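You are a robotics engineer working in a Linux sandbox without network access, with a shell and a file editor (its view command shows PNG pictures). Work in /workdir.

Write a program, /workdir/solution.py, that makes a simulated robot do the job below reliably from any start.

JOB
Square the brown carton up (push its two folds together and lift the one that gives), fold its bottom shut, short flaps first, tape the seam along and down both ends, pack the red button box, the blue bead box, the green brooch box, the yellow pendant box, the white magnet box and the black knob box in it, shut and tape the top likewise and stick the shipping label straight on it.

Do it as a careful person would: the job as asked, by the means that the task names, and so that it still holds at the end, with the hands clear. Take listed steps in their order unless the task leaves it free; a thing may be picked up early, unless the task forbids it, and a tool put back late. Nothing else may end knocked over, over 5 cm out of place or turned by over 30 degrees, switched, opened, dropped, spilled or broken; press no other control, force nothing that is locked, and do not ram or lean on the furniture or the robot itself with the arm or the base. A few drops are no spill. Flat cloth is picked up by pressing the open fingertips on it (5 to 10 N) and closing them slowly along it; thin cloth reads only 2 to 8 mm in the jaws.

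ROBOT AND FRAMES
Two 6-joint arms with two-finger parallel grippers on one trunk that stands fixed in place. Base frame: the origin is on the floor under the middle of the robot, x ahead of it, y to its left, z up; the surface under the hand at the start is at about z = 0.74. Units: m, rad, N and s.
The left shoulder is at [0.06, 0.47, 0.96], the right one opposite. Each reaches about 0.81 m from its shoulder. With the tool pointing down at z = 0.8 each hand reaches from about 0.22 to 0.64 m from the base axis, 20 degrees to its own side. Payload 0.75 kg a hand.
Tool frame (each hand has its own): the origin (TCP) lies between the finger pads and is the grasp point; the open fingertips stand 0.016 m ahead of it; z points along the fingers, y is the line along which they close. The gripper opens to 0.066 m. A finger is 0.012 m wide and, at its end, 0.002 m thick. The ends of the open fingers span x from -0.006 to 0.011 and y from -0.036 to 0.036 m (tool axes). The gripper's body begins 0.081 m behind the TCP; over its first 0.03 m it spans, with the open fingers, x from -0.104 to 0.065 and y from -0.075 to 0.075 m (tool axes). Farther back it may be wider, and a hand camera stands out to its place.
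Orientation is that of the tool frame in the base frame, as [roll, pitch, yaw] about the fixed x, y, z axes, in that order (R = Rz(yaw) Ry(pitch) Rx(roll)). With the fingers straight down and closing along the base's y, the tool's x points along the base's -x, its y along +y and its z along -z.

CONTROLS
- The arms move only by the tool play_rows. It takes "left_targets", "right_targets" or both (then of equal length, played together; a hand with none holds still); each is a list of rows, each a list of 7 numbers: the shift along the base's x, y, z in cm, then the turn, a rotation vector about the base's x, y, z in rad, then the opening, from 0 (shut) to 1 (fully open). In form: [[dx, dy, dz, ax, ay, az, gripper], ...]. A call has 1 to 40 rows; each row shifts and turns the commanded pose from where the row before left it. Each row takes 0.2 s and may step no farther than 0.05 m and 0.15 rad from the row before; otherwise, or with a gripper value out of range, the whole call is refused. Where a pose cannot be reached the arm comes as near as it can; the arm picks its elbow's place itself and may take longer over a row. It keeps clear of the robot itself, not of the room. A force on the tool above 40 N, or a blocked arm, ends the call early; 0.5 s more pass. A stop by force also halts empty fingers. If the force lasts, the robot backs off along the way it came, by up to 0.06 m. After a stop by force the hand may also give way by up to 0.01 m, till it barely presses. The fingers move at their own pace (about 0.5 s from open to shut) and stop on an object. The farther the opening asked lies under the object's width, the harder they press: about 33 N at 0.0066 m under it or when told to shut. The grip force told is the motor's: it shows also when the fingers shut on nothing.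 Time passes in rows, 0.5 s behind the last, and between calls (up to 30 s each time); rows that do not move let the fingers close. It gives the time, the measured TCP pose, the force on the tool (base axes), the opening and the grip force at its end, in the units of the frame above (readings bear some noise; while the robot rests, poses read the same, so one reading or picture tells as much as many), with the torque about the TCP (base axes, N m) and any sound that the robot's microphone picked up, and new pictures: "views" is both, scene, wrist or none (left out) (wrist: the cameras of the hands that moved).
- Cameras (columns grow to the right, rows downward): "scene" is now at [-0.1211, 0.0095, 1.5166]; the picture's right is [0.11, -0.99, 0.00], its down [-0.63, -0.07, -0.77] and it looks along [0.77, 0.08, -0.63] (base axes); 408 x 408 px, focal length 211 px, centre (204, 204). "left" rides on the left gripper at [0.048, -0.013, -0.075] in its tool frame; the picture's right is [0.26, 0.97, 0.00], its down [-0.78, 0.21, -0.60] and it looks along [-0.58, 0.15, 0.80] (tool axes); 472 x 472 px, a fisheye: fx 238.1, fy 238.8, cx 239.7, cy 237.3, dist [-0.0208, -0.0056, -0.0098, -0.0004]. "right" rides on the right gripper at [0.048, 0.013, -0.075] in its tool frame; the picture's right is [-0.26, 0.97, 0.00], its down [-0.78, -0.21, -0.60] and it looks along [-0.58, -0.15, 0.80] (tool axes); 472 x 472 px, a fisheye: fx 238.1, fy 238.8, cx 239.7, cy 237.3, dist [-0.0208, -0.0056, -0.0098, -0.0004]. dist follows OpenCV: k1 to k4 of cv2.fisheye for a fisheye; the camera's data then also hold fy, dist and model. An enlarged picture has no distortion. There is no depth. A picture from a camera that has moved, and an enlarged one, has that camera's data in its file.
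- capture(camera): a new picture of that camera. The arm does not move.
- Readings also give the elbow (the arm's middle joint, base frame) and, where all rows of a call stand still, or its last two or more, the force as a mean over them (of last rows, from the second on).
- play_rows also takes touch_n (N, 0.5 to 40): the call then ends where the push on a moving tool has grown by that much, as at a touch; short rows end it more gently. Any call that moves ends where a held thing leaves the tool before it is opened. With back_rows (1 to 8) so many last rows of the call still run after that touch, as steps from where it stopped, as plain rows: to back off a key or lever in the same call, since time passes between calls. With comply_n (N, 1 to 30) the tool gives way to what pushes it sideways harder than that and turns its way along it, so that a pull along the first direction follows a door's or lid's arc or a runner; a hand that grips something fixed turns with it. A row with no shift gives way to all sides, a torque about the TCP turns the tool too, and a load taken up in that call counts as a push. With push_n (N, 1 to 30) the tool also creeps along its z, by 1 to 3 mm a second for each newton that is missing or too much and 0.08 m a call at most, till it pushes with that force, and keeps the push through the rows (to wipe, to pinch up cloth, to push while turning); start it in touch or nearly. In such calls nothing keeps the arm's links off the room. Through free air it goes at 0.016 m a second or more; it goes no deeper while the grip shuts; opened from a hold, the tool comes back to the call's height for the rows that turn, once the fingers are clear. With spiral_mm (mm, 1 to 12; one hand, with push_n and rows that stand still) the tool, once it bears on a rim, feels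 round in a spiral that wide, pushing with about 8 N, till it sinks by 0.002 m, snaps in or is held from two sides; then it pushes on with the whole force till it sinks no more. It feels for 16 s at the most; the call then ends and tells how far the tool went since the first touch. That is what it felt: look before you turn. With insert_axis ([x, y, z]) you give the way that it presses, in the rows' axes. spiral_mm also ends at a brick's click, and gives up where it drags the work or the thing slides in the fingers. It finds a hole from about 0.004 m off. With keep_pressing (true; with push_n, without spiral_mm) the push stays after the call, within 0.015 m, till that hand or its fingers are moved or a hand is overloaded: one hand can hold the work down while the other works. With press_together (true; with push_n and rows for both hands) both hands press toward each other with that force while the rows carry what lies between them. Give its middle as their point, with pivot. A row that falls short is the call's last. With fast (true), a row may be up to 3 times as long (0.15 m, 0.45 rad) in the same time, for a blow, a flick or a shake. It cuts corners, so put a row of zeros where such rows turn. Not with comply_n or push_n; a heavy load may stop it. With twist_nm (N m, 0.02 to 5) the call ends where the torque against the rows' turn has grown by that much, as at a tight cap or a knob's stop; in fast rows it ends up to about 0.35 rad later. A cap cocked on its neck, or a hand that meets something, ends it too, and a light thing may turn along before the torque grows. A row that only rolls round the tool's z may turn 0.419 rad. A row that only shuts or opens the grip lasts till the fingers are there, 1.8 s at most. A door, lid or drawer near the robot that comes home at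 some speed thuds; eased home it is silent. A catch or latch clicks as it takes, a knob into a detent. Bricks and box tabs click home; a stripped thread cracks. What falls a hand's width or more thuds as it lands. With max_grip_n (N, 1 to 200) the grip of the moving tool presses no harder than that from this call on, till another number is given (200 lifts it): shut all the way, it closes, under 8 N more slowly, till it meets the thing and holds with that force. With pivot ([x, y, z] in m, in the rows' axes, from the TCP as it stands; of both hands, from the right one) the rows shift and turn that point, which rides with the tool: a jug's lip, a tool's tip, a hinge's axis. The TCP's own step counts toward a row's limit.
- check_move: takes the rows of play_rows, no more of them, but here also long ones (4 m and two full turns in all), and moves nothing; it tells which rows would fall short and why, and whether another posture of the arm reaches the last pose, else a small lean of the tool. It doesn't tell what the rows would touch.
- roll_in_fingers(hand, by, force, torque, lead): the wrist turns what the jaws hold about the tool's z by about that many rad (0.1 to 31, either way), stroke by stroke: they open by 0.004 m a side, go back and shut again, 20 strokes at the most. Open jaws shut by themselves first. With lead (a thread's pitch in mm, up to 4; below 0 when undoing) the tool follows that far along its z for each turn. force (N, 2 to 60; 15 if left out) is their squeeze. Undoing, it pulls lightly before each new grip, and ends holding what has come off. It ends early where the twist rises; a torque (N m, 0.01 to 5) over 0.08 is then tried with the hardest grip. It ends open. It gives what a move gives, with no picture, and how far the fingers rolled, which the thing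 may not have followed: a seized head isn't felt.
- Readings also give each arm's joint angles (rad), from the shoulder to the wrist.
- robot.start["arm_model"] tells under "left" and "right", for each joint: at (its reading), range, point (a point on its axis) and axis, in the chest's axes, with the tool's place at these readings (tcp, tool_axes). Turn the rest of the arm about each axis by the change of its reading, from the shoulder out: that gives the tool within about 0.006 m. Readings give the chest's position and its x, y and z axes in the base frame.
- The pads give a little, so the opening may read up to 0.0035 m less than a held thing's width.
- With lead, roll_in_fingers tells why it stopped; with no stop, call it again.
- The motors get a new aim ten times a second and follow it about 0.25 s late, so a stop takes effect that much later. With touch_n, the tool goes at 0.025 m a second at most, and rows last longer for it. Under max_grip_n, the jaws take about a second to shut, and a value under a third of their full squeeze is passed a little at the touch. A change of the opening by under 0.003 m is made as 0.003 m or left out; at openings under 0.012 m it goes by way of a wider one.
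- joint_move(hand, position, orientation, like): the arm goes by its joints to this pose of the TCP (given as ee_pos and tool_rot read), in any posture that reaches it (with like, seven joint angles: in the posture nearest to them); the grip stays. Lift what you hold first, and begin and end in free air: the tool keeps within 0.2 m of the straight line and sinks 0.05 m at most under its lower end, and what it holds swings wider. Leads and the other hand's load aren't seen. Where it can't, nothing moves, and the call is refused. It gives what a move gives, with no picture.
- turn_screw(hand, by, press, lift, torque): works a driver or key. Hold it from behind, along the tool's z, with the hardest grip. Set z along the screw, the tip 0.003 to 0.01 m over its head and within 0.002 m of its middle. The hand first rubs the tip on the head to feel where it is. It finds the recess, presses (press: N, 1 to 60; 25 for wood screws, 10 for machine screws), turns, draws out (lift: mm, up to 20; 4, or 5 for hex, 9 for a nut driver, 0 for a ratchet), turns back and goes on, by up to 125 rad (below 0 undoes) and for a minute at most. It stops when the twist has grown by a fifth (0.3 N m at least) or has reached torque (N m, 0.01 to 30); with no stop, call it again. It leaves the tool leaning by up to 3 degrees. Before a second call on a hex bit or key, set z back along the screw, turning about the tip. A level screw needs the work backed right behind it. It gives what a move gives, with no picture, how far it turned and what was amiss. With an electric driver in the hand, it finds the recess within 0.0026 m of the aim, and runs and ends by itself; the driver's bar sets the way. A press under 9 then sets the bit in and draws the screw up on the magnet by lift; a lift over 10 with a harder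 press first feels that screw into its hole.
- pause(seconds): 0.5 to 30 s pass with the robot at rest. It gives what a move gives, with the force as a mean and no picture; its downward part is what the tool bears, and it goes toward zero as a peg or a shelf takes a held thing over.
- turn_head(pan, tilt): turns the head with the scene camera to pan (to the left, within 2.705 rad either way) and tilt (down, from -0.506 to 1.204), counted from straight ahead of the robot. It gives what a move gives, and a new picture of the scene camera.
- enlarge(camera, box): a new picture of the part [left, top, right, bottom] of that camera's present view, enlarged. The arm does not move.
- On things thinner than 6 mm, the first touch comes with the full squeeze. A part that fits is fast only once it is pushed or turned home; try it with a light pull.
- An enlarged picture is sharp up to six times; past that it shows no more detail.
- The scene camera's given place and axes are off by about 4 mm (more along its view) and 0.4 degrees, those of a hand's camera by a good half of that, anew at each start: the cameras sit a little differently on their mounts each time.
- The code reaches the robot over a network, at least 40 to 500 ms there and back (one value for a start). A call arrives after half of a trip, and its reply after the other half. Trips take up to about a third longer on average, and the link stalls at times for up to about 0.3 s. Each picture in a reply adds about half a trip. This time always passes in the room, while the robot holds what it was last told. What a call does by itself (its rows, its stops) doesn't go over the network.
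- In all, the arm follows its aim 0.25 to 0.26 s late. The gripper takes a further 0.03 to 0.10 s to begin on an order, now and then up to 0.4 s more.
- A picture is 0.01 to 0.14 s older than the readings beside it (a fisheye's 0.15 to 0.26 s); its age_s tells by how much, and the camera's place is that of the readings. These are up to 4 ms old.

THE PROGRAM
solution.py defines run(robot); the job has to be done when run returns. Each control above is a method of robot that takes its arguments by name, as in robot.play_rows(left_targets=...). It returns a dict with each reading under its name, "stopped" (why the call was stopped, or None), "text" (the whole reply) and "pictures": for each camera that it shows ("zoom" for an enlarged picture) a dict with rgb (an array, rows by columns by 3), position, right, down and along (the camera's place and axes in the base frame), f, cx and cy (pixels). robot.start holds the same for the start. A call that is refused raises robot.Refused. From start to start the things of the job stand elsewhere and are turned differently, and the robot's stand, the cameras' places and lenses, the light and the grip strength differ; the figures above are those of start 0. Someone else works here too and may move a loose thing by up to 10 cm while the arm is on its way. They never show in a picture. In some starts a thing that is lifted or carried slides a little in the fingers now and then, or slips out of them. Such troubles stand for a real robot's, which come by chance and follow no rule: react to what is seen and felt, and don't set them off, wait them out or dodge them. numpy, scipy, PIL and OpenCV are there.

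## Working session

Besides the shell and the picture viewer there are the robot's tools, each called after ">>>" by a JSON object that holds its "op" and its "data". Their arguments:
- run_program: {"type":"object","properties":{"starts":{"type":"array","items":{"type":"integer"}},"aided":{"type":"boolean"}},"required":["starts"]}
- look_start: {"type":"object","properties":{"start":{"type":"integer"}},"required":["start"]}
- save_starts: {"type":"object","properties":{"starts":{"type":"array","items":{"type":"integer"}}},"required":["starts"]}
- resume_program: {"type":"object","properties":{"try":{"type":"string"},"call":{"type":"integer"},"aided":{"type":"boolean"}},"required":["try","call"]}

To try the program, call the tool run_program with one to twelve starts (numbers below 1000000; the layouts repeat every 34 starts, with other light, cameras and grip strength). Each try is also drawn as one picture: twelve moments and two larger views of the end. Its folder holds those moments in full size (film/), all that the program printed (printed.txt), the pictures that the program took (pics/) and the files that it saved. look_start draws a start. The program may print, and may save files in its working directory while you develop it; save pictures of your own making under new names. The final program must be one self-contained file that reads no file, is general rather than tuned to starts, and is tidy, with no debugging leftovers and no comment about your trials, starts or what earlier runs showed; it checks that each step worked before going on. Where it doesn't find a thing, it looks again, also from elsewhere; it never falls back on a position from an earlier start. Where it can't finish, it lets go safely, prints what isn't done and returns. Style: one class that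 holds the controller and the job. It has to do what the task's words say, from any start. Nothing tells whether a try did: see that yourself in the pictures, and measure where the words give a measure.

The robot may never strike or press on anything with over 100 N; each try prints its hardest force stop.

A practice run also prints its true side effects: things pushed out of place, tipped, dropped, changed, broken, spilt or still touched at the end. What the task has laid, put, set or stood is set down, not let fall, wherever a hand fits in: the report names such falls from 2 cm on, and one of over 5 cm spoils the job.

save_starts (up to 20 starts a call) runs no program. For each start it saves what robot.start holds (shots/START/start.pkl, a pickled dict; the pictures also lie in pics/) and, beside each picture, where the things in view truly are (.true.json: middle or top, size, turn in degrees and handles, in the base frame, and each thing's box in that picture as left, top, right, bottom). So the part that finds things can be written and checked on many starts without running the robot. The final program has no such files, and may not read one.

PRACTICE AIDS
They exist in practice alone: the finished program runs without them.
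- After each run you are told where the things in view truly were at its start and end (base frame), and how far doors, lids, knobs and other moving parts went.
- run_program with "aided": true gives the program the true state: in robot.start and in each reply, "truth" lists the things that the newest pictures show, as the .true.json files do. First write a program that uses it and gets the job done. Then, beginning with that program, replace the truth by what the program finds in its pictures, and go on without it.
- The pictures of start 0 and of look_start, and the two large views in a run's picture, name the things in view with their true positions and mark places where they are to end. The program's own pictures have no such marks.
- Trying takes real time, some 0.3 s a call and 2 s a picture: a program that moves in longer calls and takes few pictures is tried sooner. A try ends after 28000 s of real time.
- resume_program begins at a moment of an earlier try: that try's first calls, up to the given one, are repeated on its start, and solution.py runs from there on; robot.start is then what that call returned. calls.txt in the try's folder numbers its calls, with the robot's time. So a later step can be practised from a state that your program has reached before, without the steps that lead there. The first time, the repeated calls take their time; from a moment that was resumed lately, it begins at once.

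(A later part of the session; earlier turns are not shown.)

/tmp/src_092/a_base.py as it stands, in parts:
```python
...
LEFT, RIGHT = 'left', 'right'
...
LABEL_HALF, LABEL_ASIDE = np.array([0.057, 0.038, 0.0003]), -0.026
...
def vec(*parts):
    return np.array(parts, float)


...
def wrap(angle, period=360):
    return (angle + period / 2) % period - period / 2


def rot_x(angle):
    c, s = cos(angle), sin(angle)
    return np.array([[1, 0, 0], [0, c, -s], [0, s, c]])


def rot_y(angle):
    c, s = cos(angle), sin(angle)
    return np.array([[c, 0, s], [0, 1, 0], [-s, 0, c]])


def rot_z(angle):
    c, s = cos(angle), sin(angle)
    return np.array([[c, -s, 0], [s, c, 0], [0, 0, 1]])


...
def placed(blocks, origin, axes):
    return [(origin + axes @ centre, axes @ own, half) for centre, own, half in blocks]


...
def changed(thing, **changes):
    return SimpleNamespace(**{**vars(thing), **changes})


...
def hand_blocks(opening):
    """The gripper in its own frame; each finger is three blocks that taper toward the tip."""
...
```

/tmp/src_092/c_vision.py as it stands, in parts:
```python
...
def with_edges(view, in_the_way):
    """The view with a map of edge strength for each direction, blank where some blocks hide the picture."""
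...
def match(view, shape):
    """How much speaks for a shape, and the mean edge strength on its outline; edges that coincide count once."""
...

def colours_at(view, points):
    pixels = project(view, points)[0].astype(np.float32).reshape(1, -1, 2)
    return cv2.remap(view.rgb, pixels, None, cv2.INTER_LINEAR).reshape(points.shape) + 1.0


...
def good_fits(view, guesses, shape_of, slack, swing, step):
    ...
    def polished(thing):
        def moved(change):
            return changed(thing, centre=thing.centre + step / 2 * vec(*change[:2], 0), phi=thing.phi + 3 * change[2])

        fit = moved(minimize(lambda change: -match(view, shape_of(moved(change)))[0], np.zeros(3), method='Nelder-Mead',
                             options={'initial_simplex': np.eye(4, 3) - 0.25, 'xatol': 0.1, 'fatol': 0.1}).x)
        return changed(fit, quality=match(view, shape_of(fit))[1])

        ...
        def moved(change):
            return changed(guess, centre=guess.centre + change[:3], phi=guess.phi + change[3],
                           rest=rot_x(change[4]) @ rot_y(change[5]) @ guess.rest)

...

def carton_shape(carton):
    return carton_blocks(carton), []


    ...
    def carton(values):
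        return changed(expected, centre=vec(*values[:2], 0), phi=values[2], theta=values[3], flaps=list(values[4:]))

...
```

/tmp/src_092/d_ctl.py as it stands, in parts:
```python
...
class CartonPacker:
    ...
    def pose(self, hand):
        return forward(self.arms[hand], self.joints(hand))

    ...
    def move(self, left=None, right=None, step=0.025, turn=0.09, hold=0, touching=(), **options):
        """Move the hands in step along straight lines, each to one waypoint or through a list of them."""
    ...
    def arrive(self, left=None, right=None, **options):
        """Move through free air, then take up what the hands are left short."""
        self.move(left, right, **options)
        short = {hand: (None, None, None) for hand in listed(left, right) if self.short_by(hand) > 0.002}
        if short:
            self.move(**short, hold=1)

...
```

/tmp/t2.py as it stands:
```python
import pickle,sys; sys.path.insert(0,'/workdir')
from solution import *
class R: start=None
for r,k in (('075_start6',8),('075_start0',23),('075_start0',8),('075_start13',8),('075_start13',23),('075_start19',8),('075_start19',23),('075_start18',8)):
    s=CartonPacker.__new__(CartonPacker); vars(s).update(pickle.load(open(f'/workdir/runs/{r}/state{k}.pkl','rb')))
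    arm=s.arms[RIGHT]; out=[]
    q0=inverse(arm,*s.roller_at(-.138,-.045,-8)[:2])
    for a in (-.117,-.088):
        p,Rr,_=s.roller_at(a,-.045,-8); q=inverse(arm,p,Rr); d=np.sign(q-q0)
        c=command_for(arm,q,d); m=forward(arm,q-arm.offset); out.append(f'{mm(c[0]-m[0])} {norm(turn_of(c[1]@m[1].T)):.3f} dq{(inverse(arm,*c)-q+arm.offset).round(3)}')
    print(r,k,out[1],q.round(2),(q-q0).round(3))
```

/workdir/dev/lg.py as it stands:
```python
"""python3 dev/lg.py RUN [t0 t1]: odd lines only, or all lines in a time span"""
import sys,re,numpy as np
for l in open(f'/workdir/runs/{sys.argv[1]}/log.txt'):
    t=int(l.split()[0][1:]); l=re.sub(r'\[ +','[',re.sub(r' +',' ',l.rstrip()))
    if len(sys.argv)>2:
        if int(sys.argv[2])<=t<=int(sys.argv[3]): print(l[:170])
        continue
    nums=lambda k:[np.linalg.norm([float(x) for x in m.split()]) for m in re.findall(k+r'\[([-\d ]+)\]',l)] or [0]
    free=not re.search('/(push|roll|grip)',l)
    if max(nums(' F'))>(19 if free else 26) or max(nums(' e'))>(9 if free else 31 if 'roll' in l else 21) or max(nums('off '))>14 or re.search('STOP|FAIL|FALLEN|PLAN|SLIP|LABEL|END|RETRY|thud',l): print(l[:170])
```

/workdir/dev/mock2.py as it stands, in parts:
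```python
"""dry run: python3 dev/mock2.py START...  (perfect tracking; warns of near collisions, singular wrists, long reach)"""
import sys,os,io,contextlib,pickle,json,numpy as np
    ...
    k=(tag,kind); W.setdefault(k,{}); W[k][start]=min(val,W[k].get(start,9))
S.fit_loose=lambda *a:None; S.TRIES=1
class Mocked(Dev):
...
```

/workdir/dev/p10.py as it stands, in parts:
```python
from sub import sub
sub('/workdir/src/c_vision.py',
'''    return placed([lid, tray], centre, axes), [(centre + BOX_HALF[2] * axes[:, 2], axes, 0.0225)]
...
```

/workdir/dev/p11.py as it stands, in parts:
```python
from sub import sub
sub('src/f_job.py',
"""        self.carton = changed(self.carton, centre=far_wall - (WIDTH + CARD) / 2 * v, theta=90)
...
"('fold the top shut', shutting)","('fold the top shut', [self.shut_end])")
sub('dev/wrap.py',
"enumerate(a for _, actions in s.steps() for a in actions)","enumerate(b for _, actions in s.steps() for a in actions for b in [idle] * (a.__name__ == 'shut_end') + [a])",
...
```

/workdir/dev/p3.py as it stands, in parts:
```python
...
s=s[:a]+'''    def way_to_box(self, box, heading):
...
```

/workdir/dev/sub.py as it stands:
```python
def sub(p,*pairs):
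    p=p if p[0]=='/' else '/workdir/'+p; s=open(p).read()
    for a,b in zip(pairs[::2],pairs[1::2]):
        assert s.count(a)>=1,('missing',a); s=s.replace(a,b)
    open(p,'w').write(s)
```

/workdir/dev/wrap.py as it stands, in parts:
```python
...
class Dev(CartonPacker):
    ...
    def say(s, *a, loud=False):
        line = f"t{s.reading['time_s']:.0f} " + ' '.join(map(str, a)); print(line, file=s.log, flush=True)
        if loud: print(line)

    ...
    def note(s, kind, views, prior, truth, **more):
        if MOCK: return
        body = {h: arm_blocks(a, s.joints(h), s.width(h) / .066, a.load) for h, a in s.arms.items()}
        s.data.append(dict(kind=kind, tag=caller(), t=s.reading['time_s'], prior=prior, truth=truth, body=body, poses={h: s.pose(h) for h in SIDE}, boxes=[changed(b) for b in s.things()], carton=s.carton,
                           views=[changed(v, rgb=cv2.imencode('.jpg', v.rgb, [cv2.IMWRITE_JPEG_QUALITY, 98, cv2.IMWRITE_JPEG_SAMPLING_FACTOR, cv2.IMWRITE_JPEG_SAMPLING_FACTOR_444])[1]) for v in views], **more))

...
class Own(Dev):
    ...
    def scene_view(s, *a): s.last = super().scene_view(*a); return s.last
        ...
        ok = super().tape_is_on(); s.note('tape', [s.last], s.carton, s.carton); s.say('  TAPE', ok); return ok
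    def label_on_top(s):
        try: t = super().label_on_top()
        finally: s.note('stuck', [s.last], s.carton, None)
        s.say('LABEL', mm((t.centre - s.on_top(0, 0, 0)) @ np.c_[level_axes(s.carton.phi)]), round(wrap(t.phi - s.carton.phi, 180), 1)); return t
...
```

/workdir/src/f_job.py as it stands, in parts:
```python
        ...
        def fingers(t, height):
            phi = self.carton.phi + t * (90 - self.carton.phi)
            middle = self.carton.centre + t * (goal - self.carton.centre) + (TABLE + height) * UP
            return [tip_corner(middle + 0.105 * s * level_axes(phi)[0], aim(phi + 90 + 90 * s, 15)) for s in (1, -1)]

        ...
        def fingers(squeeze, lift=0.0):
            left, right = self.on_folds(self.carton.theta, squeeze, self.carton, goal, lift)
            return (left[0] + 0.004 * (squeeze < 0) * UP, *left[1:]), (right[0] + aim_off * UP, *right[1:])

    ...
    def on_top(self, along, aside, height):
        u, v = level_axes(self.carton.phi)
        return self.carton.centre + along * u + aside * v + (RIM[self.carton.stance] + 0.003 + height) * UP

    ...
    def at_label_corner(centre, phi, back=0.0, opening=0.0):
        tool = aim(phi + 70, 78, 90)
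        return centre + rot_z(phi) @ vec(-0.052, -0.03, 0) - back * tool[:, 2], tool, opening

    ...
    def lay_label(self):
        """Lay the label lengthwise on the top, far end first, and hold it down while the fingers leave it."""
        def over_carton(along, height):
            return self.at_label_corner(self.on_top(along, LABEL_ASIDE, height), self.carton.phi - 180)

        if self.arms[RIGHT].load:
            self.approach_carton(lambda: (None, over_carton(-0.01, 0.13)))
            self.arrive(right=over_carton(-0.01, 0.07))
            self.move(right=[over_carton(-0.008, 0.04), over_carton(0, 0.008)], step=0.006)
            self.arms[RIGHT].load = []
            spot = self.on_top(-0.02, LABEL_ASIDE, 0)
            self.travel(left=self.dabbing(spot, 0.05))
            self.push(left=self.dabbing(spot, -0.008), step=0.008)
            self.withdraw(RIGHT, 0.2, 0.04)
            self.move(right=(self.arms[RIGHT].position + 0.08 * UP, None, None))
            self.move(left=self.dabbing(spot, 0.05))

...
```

View /workdir/v.png

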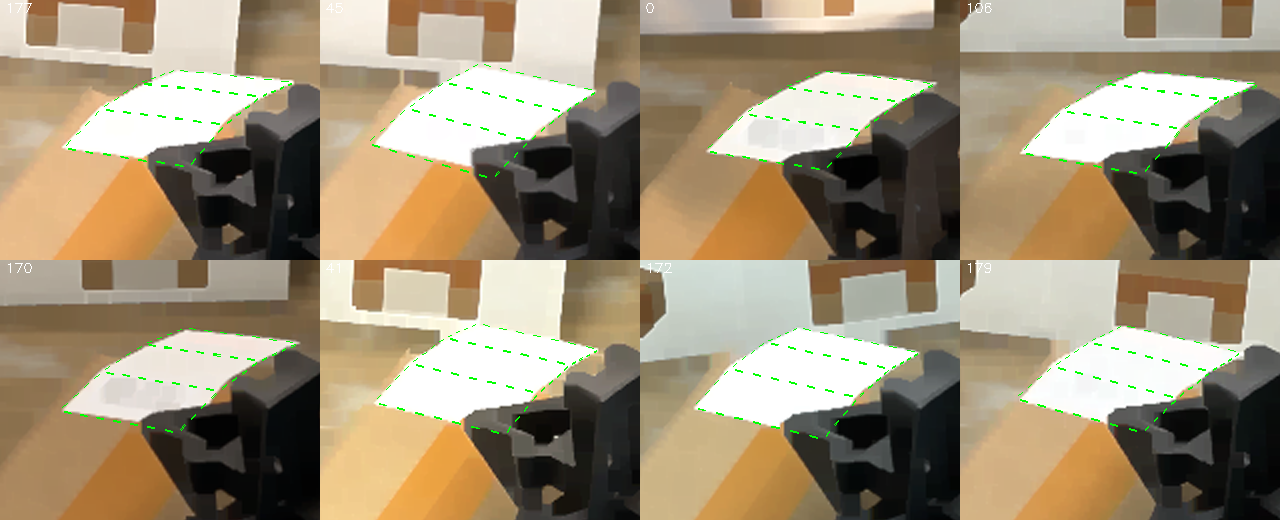

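```bash
cd /workdir && cat > dev/p12.py <<'E'
from sub import sub
sub('src/c_vision.py',
'''def carton_shape(carton):''','''def fit_held_label(view, position, tool, phi):
    """How far the label, which droops from the corner that a hand holds, is turned from a heading."""
    def misfit(values):
        turn, roll, droop, bend, *shift_mm = values
        axes, half, strips = rot_z(phi + turn) @ rot_x(roll), LABEL_HALF / (3, 1, 1), []
        corner = position + axes @ vec(*shift_mm, 0) / 1000
        for own in (axes @ rot_y(droop + way * bend) for way in (-1, 0, 1)):
            strips.append((corner + own @ half, own, half))
            corner = corner + 2 * half[0] * own[:, 0]
        return -match(unprinted, (strips, []))[0]

    unprinted = with_edges(changed(view, rgb=cv2.morphologyEx(view.rgb, cv2.MORPH_CLOSE, np.ones((9, 9)))), [])
    unprinted.screens = placed(hand_blocks(0), position, tool)
    guesses = sorted(product(range(-24, 25, 3), (-11, -19), (14, 17, 20), [9], (-7, -2), [-7]), key=misfit)
    return min((least(misfit, vec(*guess), 3) for guess in guesses[:6]), key=misfit)[0]


def carton_shape(carton):''',
'''def colours_at(view, points):''','''def least(misfit, values, step):
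    """The values near those given at which the misfit is least."""
    simplex = values + step * (np.eye(len(values) + 1, len(values)) - 0.25)
    return minimize(misfit, values, method='Nelder-Mead', options={'initial_simplex': simplex, 'xatol': 0.1, 'fatol': 0.1}).x


def colours_at(view, points):''',
'''        fit = moved(minimize(lambda change: -match(view, shape_of(moved(change)))[0], np.zeros(3), method='Nelder-Mead',
                             options={'initial_simplex': np.eye(4, 3) - 0.25, 'xatol': 0.1, 'fatol': 0.1}).x)
''','''        fit = moved(least(lambda change: -match(view, shape_of(moved(change)))[0], np.zeros(3), 1))
''')
sub('src/f_job.py',
'''        """Lay the label lengthwise on the top, far end first, and hold it down while the fingers leave it."""
        def over_carton(along, height):
            return self.at_label_corner(self.on_top(along, LABEL_ASIDE, height), self.carton.phi - 180)
''','''        """Lay the label lengthwise on the top, far end first, and hold it down while the fingers leave it.

        The hand makes up for however far the label has turned in the fingers."""
        def over_carton(along, height, turn=0.0):
            position, tool, _ = self.at_label_corner(self.on_top(along, LABEL_ASIDE, height), self.carton.phi - 180)
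            return position, rot_z(-turn) @ tool, 0
''',
'''            self.arrive(right=over_carton(-0.01, 0.07))
            self.move(right=[over_carton(-0.008, 0.04), over_carton(0, 0.008)], step=0.006)
''','''            self.arrive(right=over_carton(-0.01, 0.08))
            askew = fit_held_label(self.scene_view(self.on_top(0, 0, 0.06), 0.17), *self.pose(RIGHT), self.carton.phi - 180)
            self.arrive(right=over_carton(-0.01, 0.07, askew))
            self.move(right=[over_carton(-0.008, 0.04, askew), over_carton(0, 0.008, askew)], step=0.006)
''')
sub('dev/wrap.py','''    def label_on_top(s):''','''    def lay_label(s):
        global fit_held_label
        real = fit_held_label
        def spy(v, *a):
            t = real(v, *a); s.note('hanging', [v], a, None); s.say('ASKEW', round(t, 1)); return t
        fit_held_label = spy
        try: super().lay_label()
        finally: fit_held_label = real
    def label_on_top(s):''')
sub('dev/mock2.py','S.fit_loose=lambda *a:None;','S.fit_loose=lambda *a:None; S.fit_held_label=lambda *a:float(os.environ.get("ASKEW",0));')
E
cd dev && python3 p12.py && cd .. && python3 dev/lg.py 093_start171 760 840 | cut -c1-170;  echo; python3 dev/lg.py 093_start172 425 475 | cut -c1-190
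```

```text
t763 lay_tape:1606/approach_carton r[546 -147 1040] e[-3 0 -4] F[-9 -3 -6] w21.8 roller[-148 -73 26] q5 0.81
t763 LOOK lay_tape:1606/approach_carton upr [398 10] phi150 th91 f[44 86 51 88] q0.26 off [1 0] err[3 -1] 0 -0 upr tf[45 88 50 88] tilt[1 1 1]
t764 HELD 24.1 [36 -17 15] beta 35.6
t770 hold_top:1591/travel l[333 48 936] e[3 0 0] F[-4 7 -1]
t771 hold_top:1592/arrive l[329 47 916] e[-1 -1 0] F[1 -3 3]
t773 hold_top:1593/push l[334 46 857] e[3 -2 12] F[-4 2 17]
t776 lay_tape:1612/move r[573 -78 951] e[2 0 -3] F[1 -1 -1] w21.8 roller[-136 0 -63] q5 0.64
t777 lay_tape:1613/move r[563 -75 969] e[-1 0 4] F[11 6 -5] w21.8 roller[-126 0 -45] q5 0.63
t779 press_on_wall:1577/roll r[540 -65 972] e[10 -9 3] F[12 3 -5] w23.1 roller[-109 -2 -45] q5 0.56 heard: rip
t780 press_on_wall:1577/roll r[540 -64 973] e[10 -8 4] F[-3 -6 -4] w23.5 roller[-104 -1 -42] q5 0.58
t780 press_on_wall:1577/roll r[542 -65 972] e[12 -9 3] F[-4 -6 -4] w23.8 roller[-101 -1 -42] q5 0.61
t782 lay_tape:1616/roll r[542 -65 985] e[13 -10 2] F[4 -1 -9] w23.8 roller[-100 -1 -29] q5 0.63
t784 lay_tape:1618/roll r[533 -55 1039] e[2 1 2] F[1 0 -8] w21.8 roller[-91 2 24] q5 0.70
t785 lay_tape:1619/move r[539 -59 1035] e[1 1 2] F[-10 -6 -6] w21.8 roller[-97 1 20] q5 0.70
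t790 lay_tape:1621/roll r[472 -28 1010] e[2 -1 17] F[7 4 2] w24.1 roller[-9 3 1] q5 0.51 heard: rip, rip, rip, rip
t794 let_go_of_top:1596/move l[456 160 944] e[1 1 -1] F[-8 3 -1]
t795 hold_top:1591/travel l[477 42 933] e[-1 -1 0] F[-10 6 -2] w0.0
t796 hold_top:1592/arrive l[479 44 911] e[2 0 -2] F[2 -2 3] w0.0
t797 hold_top:1592/arrive l[478 44 916] e[0 1 3] F[12 -7 -1] w0.0
t800 hold_top:1593/push l[478 39 856] e[0 -5 14] F[0 0 12] w0.0
t804 lay_tape:1626/roll r[383 22 1021] e[3 -1 21] F[6 5 4] w24.1 roller[73 4 4] q5 0.27 heard: rip, rip, rip
t808 lay_tape:1627/move r[192 135 981] e[-1 0 -1] F[1 -10 -4] w22.1 roller[104 2 18] q5 1.06
t810 let_go_of_top:1596/move l[453 160 945] e[-2 1 0] F[8 -4 -1]
t812 HELD 23.7 [38 -17 18] beta 41.6
t812 LOOK lay_tape:1631/find_carton upr [400 9] phi150 th91 f[90 90 90 90] q0.20 off [2 -1] err[4 -2] 0 -0 upr tf[90 90 90 90] tilt[1 1 1]
t817 hold_top:1591/travel l[429 11 937] e[-2 -1 2] F[-7 7 -1]
t818 hold_top:1592/arrive l[432 12 914] e[2 0 -1] F[2 -2 3]
t818 hold_top:1592/arrive l[429 14 915] e[-2 2 0] F[4 -4 -2]
t821 hold_top:1593/push l[432 7 856] e[2 -4 12] F[0 4 16]
t823 lay_tape:1633/arrive r[174 150 939] e[0 1 -2] F[0 1 -2] w21.8 roller[128 0 -25] q5 1.19
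t824 press_on_wall:1577/roll r[182 142 943] e[-12 4 6] F[-6 15 -7] w23.8 roller[104 2 -6] q5 1.20
t825 lay_tape:1635/roll r[183 141 930] e[-11 3 0] F[-5 0 -2] w24.1 roller[102 0 -18] q5 1.20
t826 lay_tape:1637/roll r[184 140 915] e[-10 2 2] F[-5 4 -1] w24.1 roller[102 0 -33] q5 1.20
t834 lay_tape:1638/move r[320 -105 1125] e[2 -1 2] F[-2 -1 -8] w22.1 roller[49 -151 102] q5 0.72 heard: snap
t836 let_go_of_top:1596/move l[457 155 946] e[1 -3 1] F[8 -4 -2]
t838 lay_tape:1642/travel r[477 -277 1119] e[-3 -1 -1] F[-2 0 -4] w22.1 roller[-175 -167 100] q5 0.81
t838 LOOK lay_tape:1643/find_carton upr [400 6] phi150 th91 f[90 90 90 90] q0.21 off [1 -3] err[3 -1] -0 -0 upr tf[90 90 90 90] tilt[1 1 1]
t838 TAPE False
t838 RETRY the tape does not cover the seam and both ends ['lay_tape:1645']
t840 free_hands:1925/push l[456 157 945] e[0 1 0] F[7 -5 -1]

t425 roll_over:1664/approach_carton l[421 167 902] e[1 0 -1] F[-9 3 0] w0.0 r[433 -172 900] e[-1 0 -3] F[-11 -4 -1] w0.0
t425 LOOK roll_over:1664/approach_carton inv [388 -4] phi92 th88 f[90 90 90 90] q0.24 off [0 0] err[3 -6] -0 -1 inv tf[90 90 90 90] tilt[1 0 0]
t427 roll_over:1665/arrive l[420 135 863] e[-1 -1 0] F[-8 4 2] w0.0 r[431 -141 863] e[-1 1 0] F[-9 -6 2] w0.0
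t428 roll_over:1666/push l[428 116 862] e[6 8 0] F[-11 17 5] w0.0 r[437 -121 863] e[6 -8 0] F[-11 -16 4] w0.0
t432 roll_over:1668/push_both l[442 114 917] e[5 8 -2] F[7 2 -1] w0.0 r[443 -123 918] e[5 -7 -1] F[8 -1 -2] w0.0
t436 roll_over:1669/push_both l[364 114 854] e[7 8 -1] F[4 9 6] w0.0 r[364 -123 856] e[8 -7 1] F[4 -7 7] w0.0
t437 roll_over:1670/move_both l[356 176 918] e[-1 1 0] F[4 -4 -1] w0.0 r[356 -185 917] e[0 -1 -1] F[1 1 -4] w0.0
t437 LOOK roll_over:1673/find_carton lyi [354 -4] phi90 th88 f[90 90 90 90] q0.23 off [7 2] err[2 -4] -1 -1 lyi tf[90 90 90 90] tilt[1 1 1]
t437 == 9 set_upright real 762
t440 roll_over:1664/approach_carton l[398 165 909] e[2 -1 0] F[-7 3 0] w0.0 r[399 -172 911] e[1 1 2] F[-9 -3 0] w0.0
t440 LOOK roll_over:1664/approach_carton lyi [354 -4] phi90 th88 f[90 90 90 90] q0.22 off [0 0] err[2 -4] -1 -1 lyi tf[90 90 90 90] tilt[1 1 1]
t441 roll_over:1665/arrive l[396 135 870] e[0 -1 0] F[-6 4 2] w0.0 r[397 -142 870] e[-1 0 1] F[-7 -4 2] w0.0
t443 roll_over:1666/push l[401 116 869] e[5 8 0] F[-8 18 6] w0.0 r[402 -122 869] e[5 -7 0] F[-11 -18 6] w0.0
t446 roll_over:1668/push_both l[390 169 904] e[3 8 -1] F[6 4 -2] w0.0 r[393 -68 902] e[5 -7 -3] F[7 1 -2] w0.0
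t450 roll_over:1669/push_both l[323 169 832] e[5 7 -1] F[3 9 5] w0.0 r[325 -69 830] e[7 -8 -3] F[3 -10 6] w0.0
t452 roll_over:1670/move_both l[316 229 897] e[-2 0 1] F[0 -2 -4] w0.0 r[318 -129 897] e[1 1 0] F[4 6 -3] w0.0
t452 LOOK roll_over:1673/find_carton upr [365 50] phi90 th88 f[0 0 0 0] q0.22 off [0 0] err[5 -6] -0 -3 upr tf[1 0 0 0] tilt[1 0 1]
t452 RETRY the carton is not as expected ['set_upright:1683', 'roll_over:1673']
t454 free_hands:1925/push l[316 230 897] e[0 1 0] F[-1 -1 -5] w0.0
t455 free_hands:1930/grip l[316 231 897] e[0 2 0] F[-1 -1 -5] w19.9
t457 free_hands:1933/move l[318 230 988] e[2 0 1] F[0 0 -4] w19.9
t458 free_hands:1933/move l[316 228 988] e[-1 -1 1] F[4 -2 -2] w19.9
t459 free_hands:1925/push r[317 -129 896] e[0 0 0] F[4 6 -3] w0.0
t460 free_hands:1930/grip r[317 -130 896] e[0 -1 0] F[4 6 -2] w19.9
t462 free_hands:1933/move r[318 -130 986] e[1 -1 0] F[-1 0 -5] w19.9
t463 free_hands:1933/move r[316 -129 987] e[-2 0 1] F[0 0 -5] w19.9
t465 step_aside:972/wait_at l[379 290 1017] e[-1 0 -3] F[-6 2 -3] w19.9
t468 step_aside:972/wait_at r[381 -250 1020] e[1 0 0] F[0 1 -4] w19.9
t468 LOOK attempt:1957/seek_carton upr [367 53] phi90 th88 f[-2 -9 4 -2] q0.16 off [2 3] err[7 -3] -0 -3 upr tf[1 0 1 0] tilt[0 0 1]
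t468 == 10 spread_flaps real 792
t474 spread_flaps:1695/approach_carton l[418 63 974] e[0 1 1] F[-6 6 0] w0.0 r[316 44 972] e[0 -1 -1] F[-4 -8 -2] w0.0
t474 LOOK spread_flaps:1695/approach_carton upr [367 48] phi89 th88 f[-2 -9 4 -2] q0.15 off [0 -6] err[7 -8] -1 -3 upr tf[1 0 1 0] tilt[0 0 1]
```

```bash
cd /workdir && cat dev/t2.py; python3 dev/t2.py 093; for r in runs/093_*; do echo -n "$r "; grep -o "LOOK.*carton.* q0\.[0-9]*" $r/log.txt | grep -o "q0.*" | sort | head -4 | tr '\n' ' '; echo; done; cat dev/dv.py
```

```text
import re,glob,sys
pats=sys.argv[1:] or ['087']
for f in sorted(sum((glob.glob(f'/workdir/runs/{p}*/log.txt') for p in pats),[])):
    L=[re.sub(r'\[ +','[',re.sub(r' +',' ',l.rstrip())) for l in open(f)]
    cur=None; beta=''; w0=0
    for l in L:
        if 'HELD' in l:
            beta=l.split('beta')[1].strip()[:2]
            if cur is not None and len(cur)==1: cur.append('b'+beta)
        if re.search(r'^t\d+ lay_tape:\d+/approach_carton',l):
            if cur: print(' '.join(cur))
            cur=[f.split('/')[3].replace('_start','_')]; w0=float(re.search(r' w([\d.]+)',l)[1]); cur[0]+=f' w{w0}'
        elif cur is not None and re.search(r'^t\d+ (lay_tape:\d+/roll|press_on_wall)',l):
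            r=re.search(r'roller\[(-?\d+) (-?\d+) (-?\d+)\]',l); h=l.split('heard:')[1] if 'heard' in l else ''
            w=re.search(r' w([\d.]+)',l)
            cur.append(f"({r[1]},{r[3]}|{float(w[1])-w0:.1f})"+''.join(w.strip()[0] for w in h.split(',') if w.strip()) if r and w else '?')
        elif cur is not None and ('TAPE' in l or 'RETRY' in l):
            print(' '.join(cur), l.split(' ',1)[1][:12]); cur=None
093_170 w22.0 b29 (-112,-44|0.3)r (-110,-32|0.7)r (-93,22|0.0)r (-8,7|0.3)rrr (92,8|0.3)rrr (99,-10|1.8)r (97,-5|2.1) (96,-3|2.5) (96,-6|2.5) (96,-22|2.5)r TAPE True
093_170 w22.0 b33 (-110,-45|0.7)r (-105,-44|1.0) (-101,-43|1.4) (-98,-29|1.8)sr (-89,26|0.0)r (-6,3|2.1)rrrr (82,2|2.1)rr (103,-2|1.8)r (101,-2|2.1) (100,0|2.1) (100,-3|2.1) (100,-24|2.1)r TAPE True
093_171 w21.8 b27 (-107,-45|1.3)r (-99,-43|2.0) (-94,-41|2.7) (-90,-26|3.0)r (-90,26|0.0)r (-3,-4|3.0)rrrr (79,-7|3.0)rr (99,-7|2.0)r (97,-1|2.3) (97,-7|2.3) (97,-23|2.3)r TAPE True
093_171 w21.8 b35 (-109,-45|1.3)r (-104,-42|1.7) (-101,-42|2.0) (-100,-29|2.0) (-91,24|0.0) (-9,1|2.3)rrrr (73,4|2.3)rrr (104,-6|2.0) (102,-18|2.3) (102,-33|2.3) TAPE False
093_171 w21.8 b33 (-111,-44|1.3)r (-106,-39|1.7) (-101,-41|2.3) (-101,-29|2.3)r (-89,26|0.0)r (-8,1|2.0)rrrr (75,5|2.0)rrr (104,-13|2.3)r (102,-11|2.7) (101,-9|2.7) (101,-12|2.7) (101,-28|2.7)rsr TAPE True
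093_172 w21.9 b31 (-106,-44|1.0)r (-99,-42|1.7) (-96,-28|1.9) (-88,23|0.0)r (-7,-1|2.9)rrrr (69,1|2.7)rr (103,-7|1.9)r (101,-7|2.2) (99,-8|2.5) (98,-8|2.5) (98,-23|2.5)r TAPE True
093_172 w21.9 b36 (-107,-44|1.0)r (-97,-42|1.9) (-95,-41|2.2)srsr (-95,-27|2.2)r (-90,24|0.0)r (-8,-1|2.2)rrrr (76,1|2.2)rrr (104,-12|1.9)r (104,-12|1.9) (104,-18|1.9) (104,-32|1.9)r TAPE True
093_173 w21.9 b31 (-107,-45|1.1)r (-98,-41|2.1) (-97,-40|2.2) (-97,-28|2.2)r (-90,26|0.0)r (-7,-2|2.5)rrrr (72,1|2.5)rr (103,-8|2.0)r (101,-6|2.3) (100,-6|2.3) (100,-9|2.4) (100,-25|2.4)r TAPE True
093_173 w21.9 b36 (-106,-43|1.2)r (-96,-39|2.2) (-94,-37|2.5) (-94,-25|2.5)r (-91,24|0.0)r (-7,0|2.2)rrrr (75,2|2.3)rrr (105,-10|2.2)r (104,-18|2.1) (104,-36|2.2)rsr TAPE True
093_174 w22.0 b29 (-105,-42|1.0) (-97,-41|2.1)r (-96,-40|2.1) (-96,-25|2.1)r (-89,26|0.0)r (-6,-5|2.8)rrrr (76,-3|2.8)rr (101,-10|1.8)r (100,-7|2.1) (100,-10|2.1) (100,-27|2.1)r TAPE True
093_174 w22.0 b37 (-106,-45|1.0) (-98,-43|2.1)r (-96,-42|2.1) (-96,-28|2.1)r (-92,24|0.0)r (-5,-1|2.1)rrrr (77,2|2.1)rr (106,-15|1.8)r (106,-18|1.8) (106,-36|1.8)rsr TAPE True
093_175 w21.9 b27 (-111,-44|0.6)r (-111,-33|0.6)r (-90,28|0.0)r (-7,0|1.8)rrrr (78,3|1.8)rrr (108,-9|1.5)r (105,-18|1.5) (105,-33|1.5)r TAPE True
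093_175 w21.9 b34 (-111,-44|0.6)r (-111,-33|0.6)r (-93,25|0.0)r (-9,6|0.6)rrrr (88,7|0.6)rrr (105,-9|2.4)r (103,-18|2.4) (103,-34|2.4) TAPE True
093_176 w21.8 b30 (-121,-84|0.0) RETRY stoppe
093_176 w21.8 b26 (-111,-43|0.8)r (-107,-43|0.9) (-106,-40|1.1) (-104,-30|1.1)r (-90,25|0.0)r (-3,-2|2.4)rrrr (80,-3|2.4)rr (103,-11|2.0)r (101,-9|2.4) (99,-7|2.5) (98,-10|2.7) (98,-25|2.7)r TAPE True
093_176 w21.9 b33 (-111,-44|0.7)r (-109,-33|0.8)r (-91,24|0.0)r (-9,3|1.1)rrr (83,2|1.1)rrr (105,-11|1.9)r (104,-20|2.1) (104,-35|2.1)rsr TAPE True
093_177 w22.0 b25 (-110,-45|0.4)r (-106,-45|0.7) (-105,-32|0.7)r (-90,23|0.0)r (-9,3|1.1)rrrr (80,4|1.1)rrr (104,-6|1.4)r (102,-15|1.4)r (101,-32|1.4)r TAPE True
093_177 w22.0 b31 (-109,-44|0.7)r (-103,-44|1.4) (-102,-44|1.4) (-101,-30|1.4)r (-87,24|0.0)r (-7,6|0.7)rrrr (90,6|0.7)rrr (107,-9|1.4)r (104,-20|1.4)r (104,-34|1.4)r TAPE True
093_178 w21.8 b29 (-111,-43|0.8)r (-111,-30|0.8)r (-92,30|0.0)r (-6,-1|2.1)rrr (76,2|2.1)rrr (105,-12|1.5)r (104,-20|1.5) (104,-36|1.5)r TAPE True
093_178 w21.8 b35 (-111,-44|0.8)r (-110,-32|0.8)r (-90,27|0.0)r (-6,4|1.0)rrrr (86,6|1.0)rrr (106,-10|1.8)r (105,-17|1.8) (105,-34|2.0) TAPE True
093_179 w21.9 b29 (-107,-43|0.7)r (-100,-40|1.7) (-96,-39|2.0) (-95,-27|2.0)r (-89,25|0.0)r (-6,-2|2.4)rrrr (73,1|2.4)rrr (103,-9|2.2)r (99,-8|2.6) (99,-5|2.8) (98,-10|2.8) (98,-25|2.8)r TAPE True
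093_179 w21.9 b36 (-110,-44|0.9)r (-104,-43|1.3) (-99,-43|1.9) (-95,-29|2.0)r (-89,22|0.0)r (-8,-1|1.9)rrrr (77,2|1.9)rrr (105,-15|1.9)r (105,-22|1.9) (105,-35|1.9)r TAPE True
093_183 w21.7 b28 (-110,-44|0.5)r (-108,-41|0.6) (-107,-32|0.6)r (-92,27|0.0)r (-8,0|2.1)rrrr (75,1|2.1)rrr (106,-7|1.9)r (104,-17|1.9) (104,-32|1.9)r TAPE True
093_183 w21.7 b31 (-114,-44|0.4)r (-112,-32|0.5)r (-92,25|0.0)r (-8,4|0.9)rrr (86,2|0.9)rrr (109,-11|2.1)r (108,-18|2.1) (108,-34|2.1)r TAPE True
093_189 w21.8 b26 (-113,-44|0.6)r (-112,-32|0.6)r (-90,30|0.0)r (-5,1|1.8)rrr (78,3|1.8)rrr (108,-9|1.4)r (107,-19|1.4)r (107,-34|1.4)r TAPE True
093_189 w21.8 b36 (-114,-44|0.6)r (-113,-33|0.6)r (-91,24|0.0)r (-8,6|0.6)rrr (89,6|0.6)rrr (106,-6|1.4)r (104,-16|1.4)r (104,-32|1.4)r TAPE True
runs/093_start170 q0.16 q0.17 q0.18 q0.18 
runs/093_start171 q0.15 q0.15 q0.15 q0.16 
runs/093_start172 q0.15 q0.16 q0.18 q0.18 
runs/093_start173 q0.15 q0.16 q0.17 q0.18 
runs/093_start174 q0.15 q0.18 q0.19 q0.19 
runs/093_start175 q0.17 q0.18 q0.19 q0.19 
runs/093_start176 q0.19 q0.19 q0.20 q0.20 
runs/093_start177 q0.14 q0.15 q0.16 q0.16 
runs/093_start178 q0.17 q0.17 q0.18 q0.20 
runs/093_start179 q0.17 q0.17 q0.18 q0.19 
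runs/093_start183 q0.16 q0.19 q0.20 q0.20 
runs/093_start189 q0.18 q0.20 q0.20 q0.21 
"""python3 dev/dv.py RUN [indices...] -> v.png of data.pkl views; no indices lists them"""
import sys,pickle,cv2,numpy as np
d=pickle.load(open(f'/workdir/runs/{sys.argv[1]}/data.pkl','rb'))
if len(sys.argv)<3: print(' | '.join(f"{i} {e['kind'][:6]} {e['tag'].split(':')[0]}" for i,e in enumerate(d))); sys.exit()
ims=[cv2.resize(cv2.imdecode(v.rgb,1)[...,::-1],(408,408)) for i in sys.argv[2:] for v in d[int(i)]['views']]
n=min(len(ims),4) if len(ims) not in (5,6,9) else 3
while len(ims)%n: ims.append(ims[0]*0)
cv2.imwrite('/workdir/v.png',np.vstack([np.hstack(ims[i:i+n]) for i in range(0,len(ims),n)]))
```

```bash
cd /workdir && grep -H "LOOK.*carton.* q0\.1[0-6]" runs/09[03]_*/log.txt | sed 's/runs\///; s/\/log.txt//; s/  */ /g; s/\[ /[/g; s/_start/_/; s/LOOK//; s/ tilt.*//' | cut -c1-170
```

```text
090_106:t1218  lay_label:1863/approach_carton upr [417 9] phi152 th90 f[90 90 90 90] q0.14 off [2 1] err[1 3] 2 -2 upr tf[90 90 90 90]
090_49:t430  spread_flaps:1680/approach_carton upr [372 52] phi94 th87 f[0 0 0 0] q0.16 off [7 0] err[17 2] 5 -4 upr tf[1 -1 1 1]
093_170:t144  crack_open:1203/find_carton lyi [431 130] phi97 th6 f[0 0 0 0] q0.16 off [18 6] err[15 9] 6 4 lyi tf[0 0 0 0]
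093_171:t245  shift_carton:1416/find_carton inv [394 -20] phi113 th88 f[21 78 51 84] q0.15 off [9 -10] err[8 -7] -1 -3 inv tf[18 88 49 86]
093_171:t249  shift_carton:1409/approach_carton inv [393 -19] phi113 th88 f[21 78 51 84] q0.15 off [0 1] err[8 -6] -0 -3 inv tf[18 88 49 86]
093_171:t470  roll_over:1673/find_carton upr [368 47] phi90 th88 f[0 0 0 0] q0.15 off [3 -3] err[5 -4] 1 -4 upr tf[1 0 0 0]
093_171:t1003  lay_label:1878/approach_carton upr [403 2] phi150 th91 f[90 90 90 90] q0.16 off [1 0] err[2 -1] 0 -0 upr tf[90 90 90 90]
093_172:t468  attempt:1957/seek_carton upr [367 53] phi90 th88 f[-2 -9 4 -2] q0.16 off [2 3] err[7 -3] -0 -3 upr tf[1 0 1 0]
093_172:t474  spread_flaps:1695/approach_carton upr [367 48] phi89 th88 f[-2 -9 4 -2] q0.15 off [0 -6] err[7 -8] -1 -3 upr tf[1 0 1 0]
093_173:t513  shift_carton:1416/find_carton inv [397 -10] phi108 th90 f[20 81 51 89] q0.15 off [3 -6] err[1 -2] 2 -2 inv tf[16 88 48 85]
093_173:t518  shift_carton:1409/approach_carton inv [397 -10] phi108 th90 f[20 81 51 89] q0.16 off [0 0] err[1 -2] 2 -2 inv tf[16 88 48 85]
093_174:t912  lay_label:1878/approach_carton upr [412 -1] phi153 th90 f[90 90 90 90] q0.15 off [0 1] err[1 3] 1 -1 upr tf[90 90 90 90]
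093_177:t214  crack_open:1203/find_carton lyi [402 -35] phi96 th3 f[0 0 0 0] q0.16 off [12 6] err[19 7] 5 1 lyi tf[0 0 0 0]
093_177:t664  roll_over:1673/find_carton upr [352 52] phi90 th90 f[0 0 0 0] q0.14 off [-13 2] err[5 2] 1 -3 upr tf[1 0 0 0]
093_177:t669  spread_flaps:1695/approach_carton upr [352 48] phi90 th90 f[0 0 0 0] q0.15 off [0 -5] err[5 -3] 1 -3 upr tf[1 0 1 0]
093_177:t816  stow_box:1806/approach_carton upr [353 52] phi88 th90 f[-34 0 -30 -2] q0.16 off [0 3] err[3 2] 1 -3 upr tf[-34 0 -32 0]
093_183:t131  crack_open:1203/find_carton lyi [376 12] phi97 th3 f[0 0 0 0] q0.16 off [15 8] err[14 10] 5 1 lyi tf[0 0 0 0]
```

```bash
cd /workdir && python3 dev/lg.py 093_start173 199 470 | grep -v "free_hands\|step_aside\|arrive\|travel" | cut -c1-165
```

```text
t199 pinch_card:1280/grip r[462 -56 958] e[1 0 0] F[-2 -1 0] w2.5
t200 stand_up:1271/push r[463 -56 958] e[1 0 2] F[2 0 6] w2.5
t200 LOOK stand_up:1272/find_carton inv [389 -6] phi90 th84 f[0 0 0 0] q0.26 off [4 -1] err[4 -2] -0 1 inv tf[0 0 0 0] tilt[1 1 2]
t200 == 4 idle real 440
t200 == 5 shut_end real 440
t212 crease_left_flap:1308/push l[450 47 948] e[8 -10 39] F[6 -8 19] w0.0
t214 crease_left_flap:1310/move l[445 111 1049] e[3 -1 6] F[1 -1 -3] w0.0
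t214 LOOK crease_left_flap:1312/find_carton inv [385 -5] phi89 th86 f[-3 34 -1 0] q0.27 off [-4 8] err[4 -3] -1 1 inv tf[-1 34 -1 0] tilt[1 0 2]
t214 RETRY the left flap does not fold ['shut_end:1427', 'fold_flaps:1329']
t234 LOOK attempt:1957/seek_carton inv [387 -2] phi90 th86 f[-3 34 0 0] q0.28 off [2 3] err[4 -3] 0 0 inv tf[-1 34 -1 0] tilt[0 1 1]
t256 straighten_flaps:1840/approach_carton l[312 80 1043] e[2 2 1] F[-5 5 -1] w56.0 r[462 -83 1038] e[0 0 -4] F[-9 -6 -4] w56.5
t256 LOOK straighten_flaps:1840/approach_carton inv [387 -2] phi90 th86 f[-3 34 0 0] q0.28 off [0 0] err[4 -3] 0 0 inv tf[-1 34 -1 0] tilt[0 1 1]
t261 straighten_flaps:1842/push_both l[309 37 962] e[-3 -1 0] F[-6 5 0] w2.5 r[463 -42 966] e[1 0 4] F[-4 -6 3] w2.5
t263 pinch_card:1280/grip l[310 37 962] e[-2 -1 0] F[-7 5 1] w2.5
t265 pinch_card:1280/grip r[463 -42 966] e[1 0 4] F[-4 -7 4] w2.5
t266 straighten_flaps:1845/grip l[312 36 962] e[0 -2 0] F[-2 5 0] w46.0
t268 straighten_flaps:1846/move l[310 79 1043] e[-1 1 1] F[0 -1 -3] w46.0
t268 LOOK straighten_flaps:1847/find_carton inv [389 -4] phi90 th86 f[-1 33 0 0] q0.28 off [2 -2] err[3 -4] 0 -1 inv tf[0 33 0 0] tilt[1 1 2]
t279 crease_left_flap:1308/push l[442 59 916] e[0 -2 6] F[0 -1 6] w0.0
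t281 crease_left_flap:1310/move l[443 116 1047] e[2 0 4] F[0 -1 -4] w0.0
t281 LOOK crease_left_flap:1312/find_carton inv [385 -3] phi88 th89 f[2 56 -2 0] q0.26 off [-4 7] err[0 -3] -2 2 inv tf[0 56 0 0] tilt[1 1 1]
t290 fold_flaps:1336/push l[315 94 973] e[2 0 -2] F[1 1 3] w32.9
t292 fold_flaps:1339/push l[314 77 928] e[2 -2 3] F[0 0 5] w29.9
t294 pinch_card:1280/grip l[313 77 927] e[0 -2 2] F[0 0 8] w2.7
t296 fold_flaps:1341/withdraw r[462 -41 966] e[0 1 4] F[-4 -3 -1] w39.6
t298 fold_flaps:1341/withdraw r[465 -77 1026] e[3 0 4] F[-1 0 -4] w39.6
t306 fold_flaps:1356/push r[400 -77 922] e[2 3 6] F[-6 -3 5] w26.6
t309 fold_flaps:1358/push l[326 78 925] e[5 0 2] F[-5 4 2] w3.7
t311 fold_flaps:1359/move r[398 -131 1019] e[1 0 -1] F[0 1 -4] w26.6
t317 fold_flaps:1363/push r[425 -65 946] e[13 -2 23] F[6 -2 16] w0.0
t319 fold_flaps:1365/push l[317 79 928] e[0 1 3] F[2 0 1] w3.5
t321 fold_flaps:1366/grip l[317 79 930] e[0 0 5] F[3 -1 3] w26.9
t323 fold_flaps:1367/move l[355 117 1020] e[3 -1 2] F[1 -1 -3] w26.5
t325 fold_flaps:1368/move r[467 -64 1030] e[0 1 0] F[-9 -6 -2] w0.0
t327 LOOK fold_flaps:1371/find_carton inv [353 1] phi71 th89 f[20 84 28 80] q0.24 off [-32 4] err[3 -3] 1 -1 inv tf[20 85 28 83] tilt[1 1 1]
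t327 RETRY the far flap does not stay over the short flaps ['shut_end:1427', 'fold_flaps:1373']
t346 LOOK attempt:1957/seek_carton inv [354 1] phi71 th90 f[20 85 29 77] q0.26 off [1 0] err[3 -3] 0 -1 inv tf[20 85 28 83] tilt[1 1 1]
t365 shift_carton:1409/approach_carton l[323 176 933] e[-2 1 -1] F[1 0 3] r[383 -174 936] e[0 -1 1] F[-7 -4 -2]
t365 LOOK shift_carton:1409/approach_carton inv [353 1] phi71 th90 f[20 85 29 77] q0.25 off [-1 0] err[3 -3] 0 -1 inv tf[21 85 28 83] tilt[1 1 1]
t372 shift_carton:1411/push_both l[334 81 896] e[3 3 2] F[-8 16 4] r[450 -104 893] e[11 -16 -1] F[-7 -16 2]
t374 shift_carton:1412/move_both l[302 149 936] e[2 -1 2] F[2 -5 -1] r[470 -162 933] e[0 -2 -2] F[11 7 0]
t377 LOOK shift_carton:1416/find_carton inv [392 -10] phi89 th90 f[20 85 29 77] q0.21 off [7 -5] err[2 -2] 1 -1 inv tf[18 84 24 82] tilt[1 1 1]
t380 straighten_flaps:1840/approach_carton l[339 73 1042] e[2 2 0] F[-4 5 -2] w56.5 r[438 -92 1044] e[-2 -1 2] F[-8 -5 -4] w56.0
t380 LOOK straighten_flaps:1840/approach_carton inv [391 -10] phi89 th90 f[20 85 29 77] q0.22 off [-1 0] err[1 -2] 1 -1 inv tf[18 84 24 82] tilt[1 1 1]
t386 straighten_flaps:1842/push_both l[317 33 964] e[1 1 2] F[7 -7 0] w2.7 r[467 -48 969] e[2 3 7] F[-10 -7 0] w2.7
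t388 pinch_card:1280/grip l[317 33 964] e[1 1 2] F[8 -6 1] w2.6
t389 pinch_card:1280/grip r[467 -48 969] e[2 3 7] F[-9 -8 -1] w2.6
t391 straighten_flaps:1845/grip l[309 30 964] e[-8 -2 2] F[0 -6 2] w44.9
t393 straighten_flaps:1846/move l[321 72 1043] e[0 0 1] F[0 -1 -3] w45.9
t393 LOOK straighten_flaps:1847/find_carton inv [391 -10] phi89 th90 f[8 85 0 77] q0.22 off [0 0] err[-1 -5] 1 -0 inv tf[5 56 5 56] tilt[6 2 18]
t393 RETRY the carton is not as expected ['shut_end:1427', 'fold_flaps:1328']
t412 LOOK attempt:1957/seek_carton inv [396 -6] phi90 th90 f[4 57 5 57] q0.32 off [5 4] err[4 -3] 0 0 inv tf[5 56 5 56] tilt[0 1 1]
t428 straighten_flaps:1840/approach_carton l[325 75 1042] e[0 1 0] F[-4 4 -1] w55.9 r[464 -89 1040] e[-3 -3 -2] F[-9 -7 -4] w56.5
t428 LOOK straighten_flaps:1840/approach_carton inv [396 -6] phi89 th90 f[4 57 5 57] q0.30 off [0 0] err[4 -3] -0 0 inv tf[5 56 5 56] tilt[0 1 1]
t434 straighten_flaps:1842/push_both l[322 36 966] e[1 1 4] F[4 -1 8] w2.6 r[472 -46 968] e[2 0 6] F[-10 -9 0] w2.7
t435 pinch_card:1280/grip l[322 36 966] e[1 1 4] F[4 -1 9] w2.6
t437 pinch_card:1280/grip r[473 -46 968] e[2 0 6] F[-9 -8 0] w2.6
t439 straighten_flaps:1845/grip l[313 32 964] e[-8 -2 2] F[-1 -5 5] w44.5
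t441 straighten_flaps:1846/move l[324 77 1045] e[1 2 3] F[0 -1 -3] w45.6
t441 LOOK straighten_flaps:1847/find_carton inv [404 -1] phi88 th90 f[17 59 2 56] q0.21 off [8 5] err[8 -2] -1 0 inv tf[5 58 4 56] tilt[4 1 15]
t451 crease_left_flap:1308/push l[456 65 914] e[0 -3 4] F[2 -2 6] w0.0
t453 crease_left_flap:1310/move l[460 122 1046] e[1 -1 3] F[1 -1 -3] w0.0
t453 LOOK crease_left_flap:1312/find_carton inv [401 0] phi89 th90 f[16 60 2 57] q0.25 off [-3 1] err[5 -2] -0 -0 inv tf[5 60 4 56] tilt[4 1 12]
t460 fold_flaps:1336/push l[328 96 973] e[0 0 -2] F[5 -5 -1] w33.4
t462 fold_flaps:1339/push l[326 79 926] e[-2 -2 1] F[2 1 5] w30.4
t464 pinch_card:1280/grip l[325 79 925] e[-3 -2 0] F[0 0 6] w2.9
t466 fold_flaps:1341/withdraw r[473 -46 968] e[3 1 6] F[-10 -8 -2] w39.7
t467 fold_flaps:1341/withdraw r[473 -81 1026] e[2 0 4] F[0 1 -4] w39.7
```

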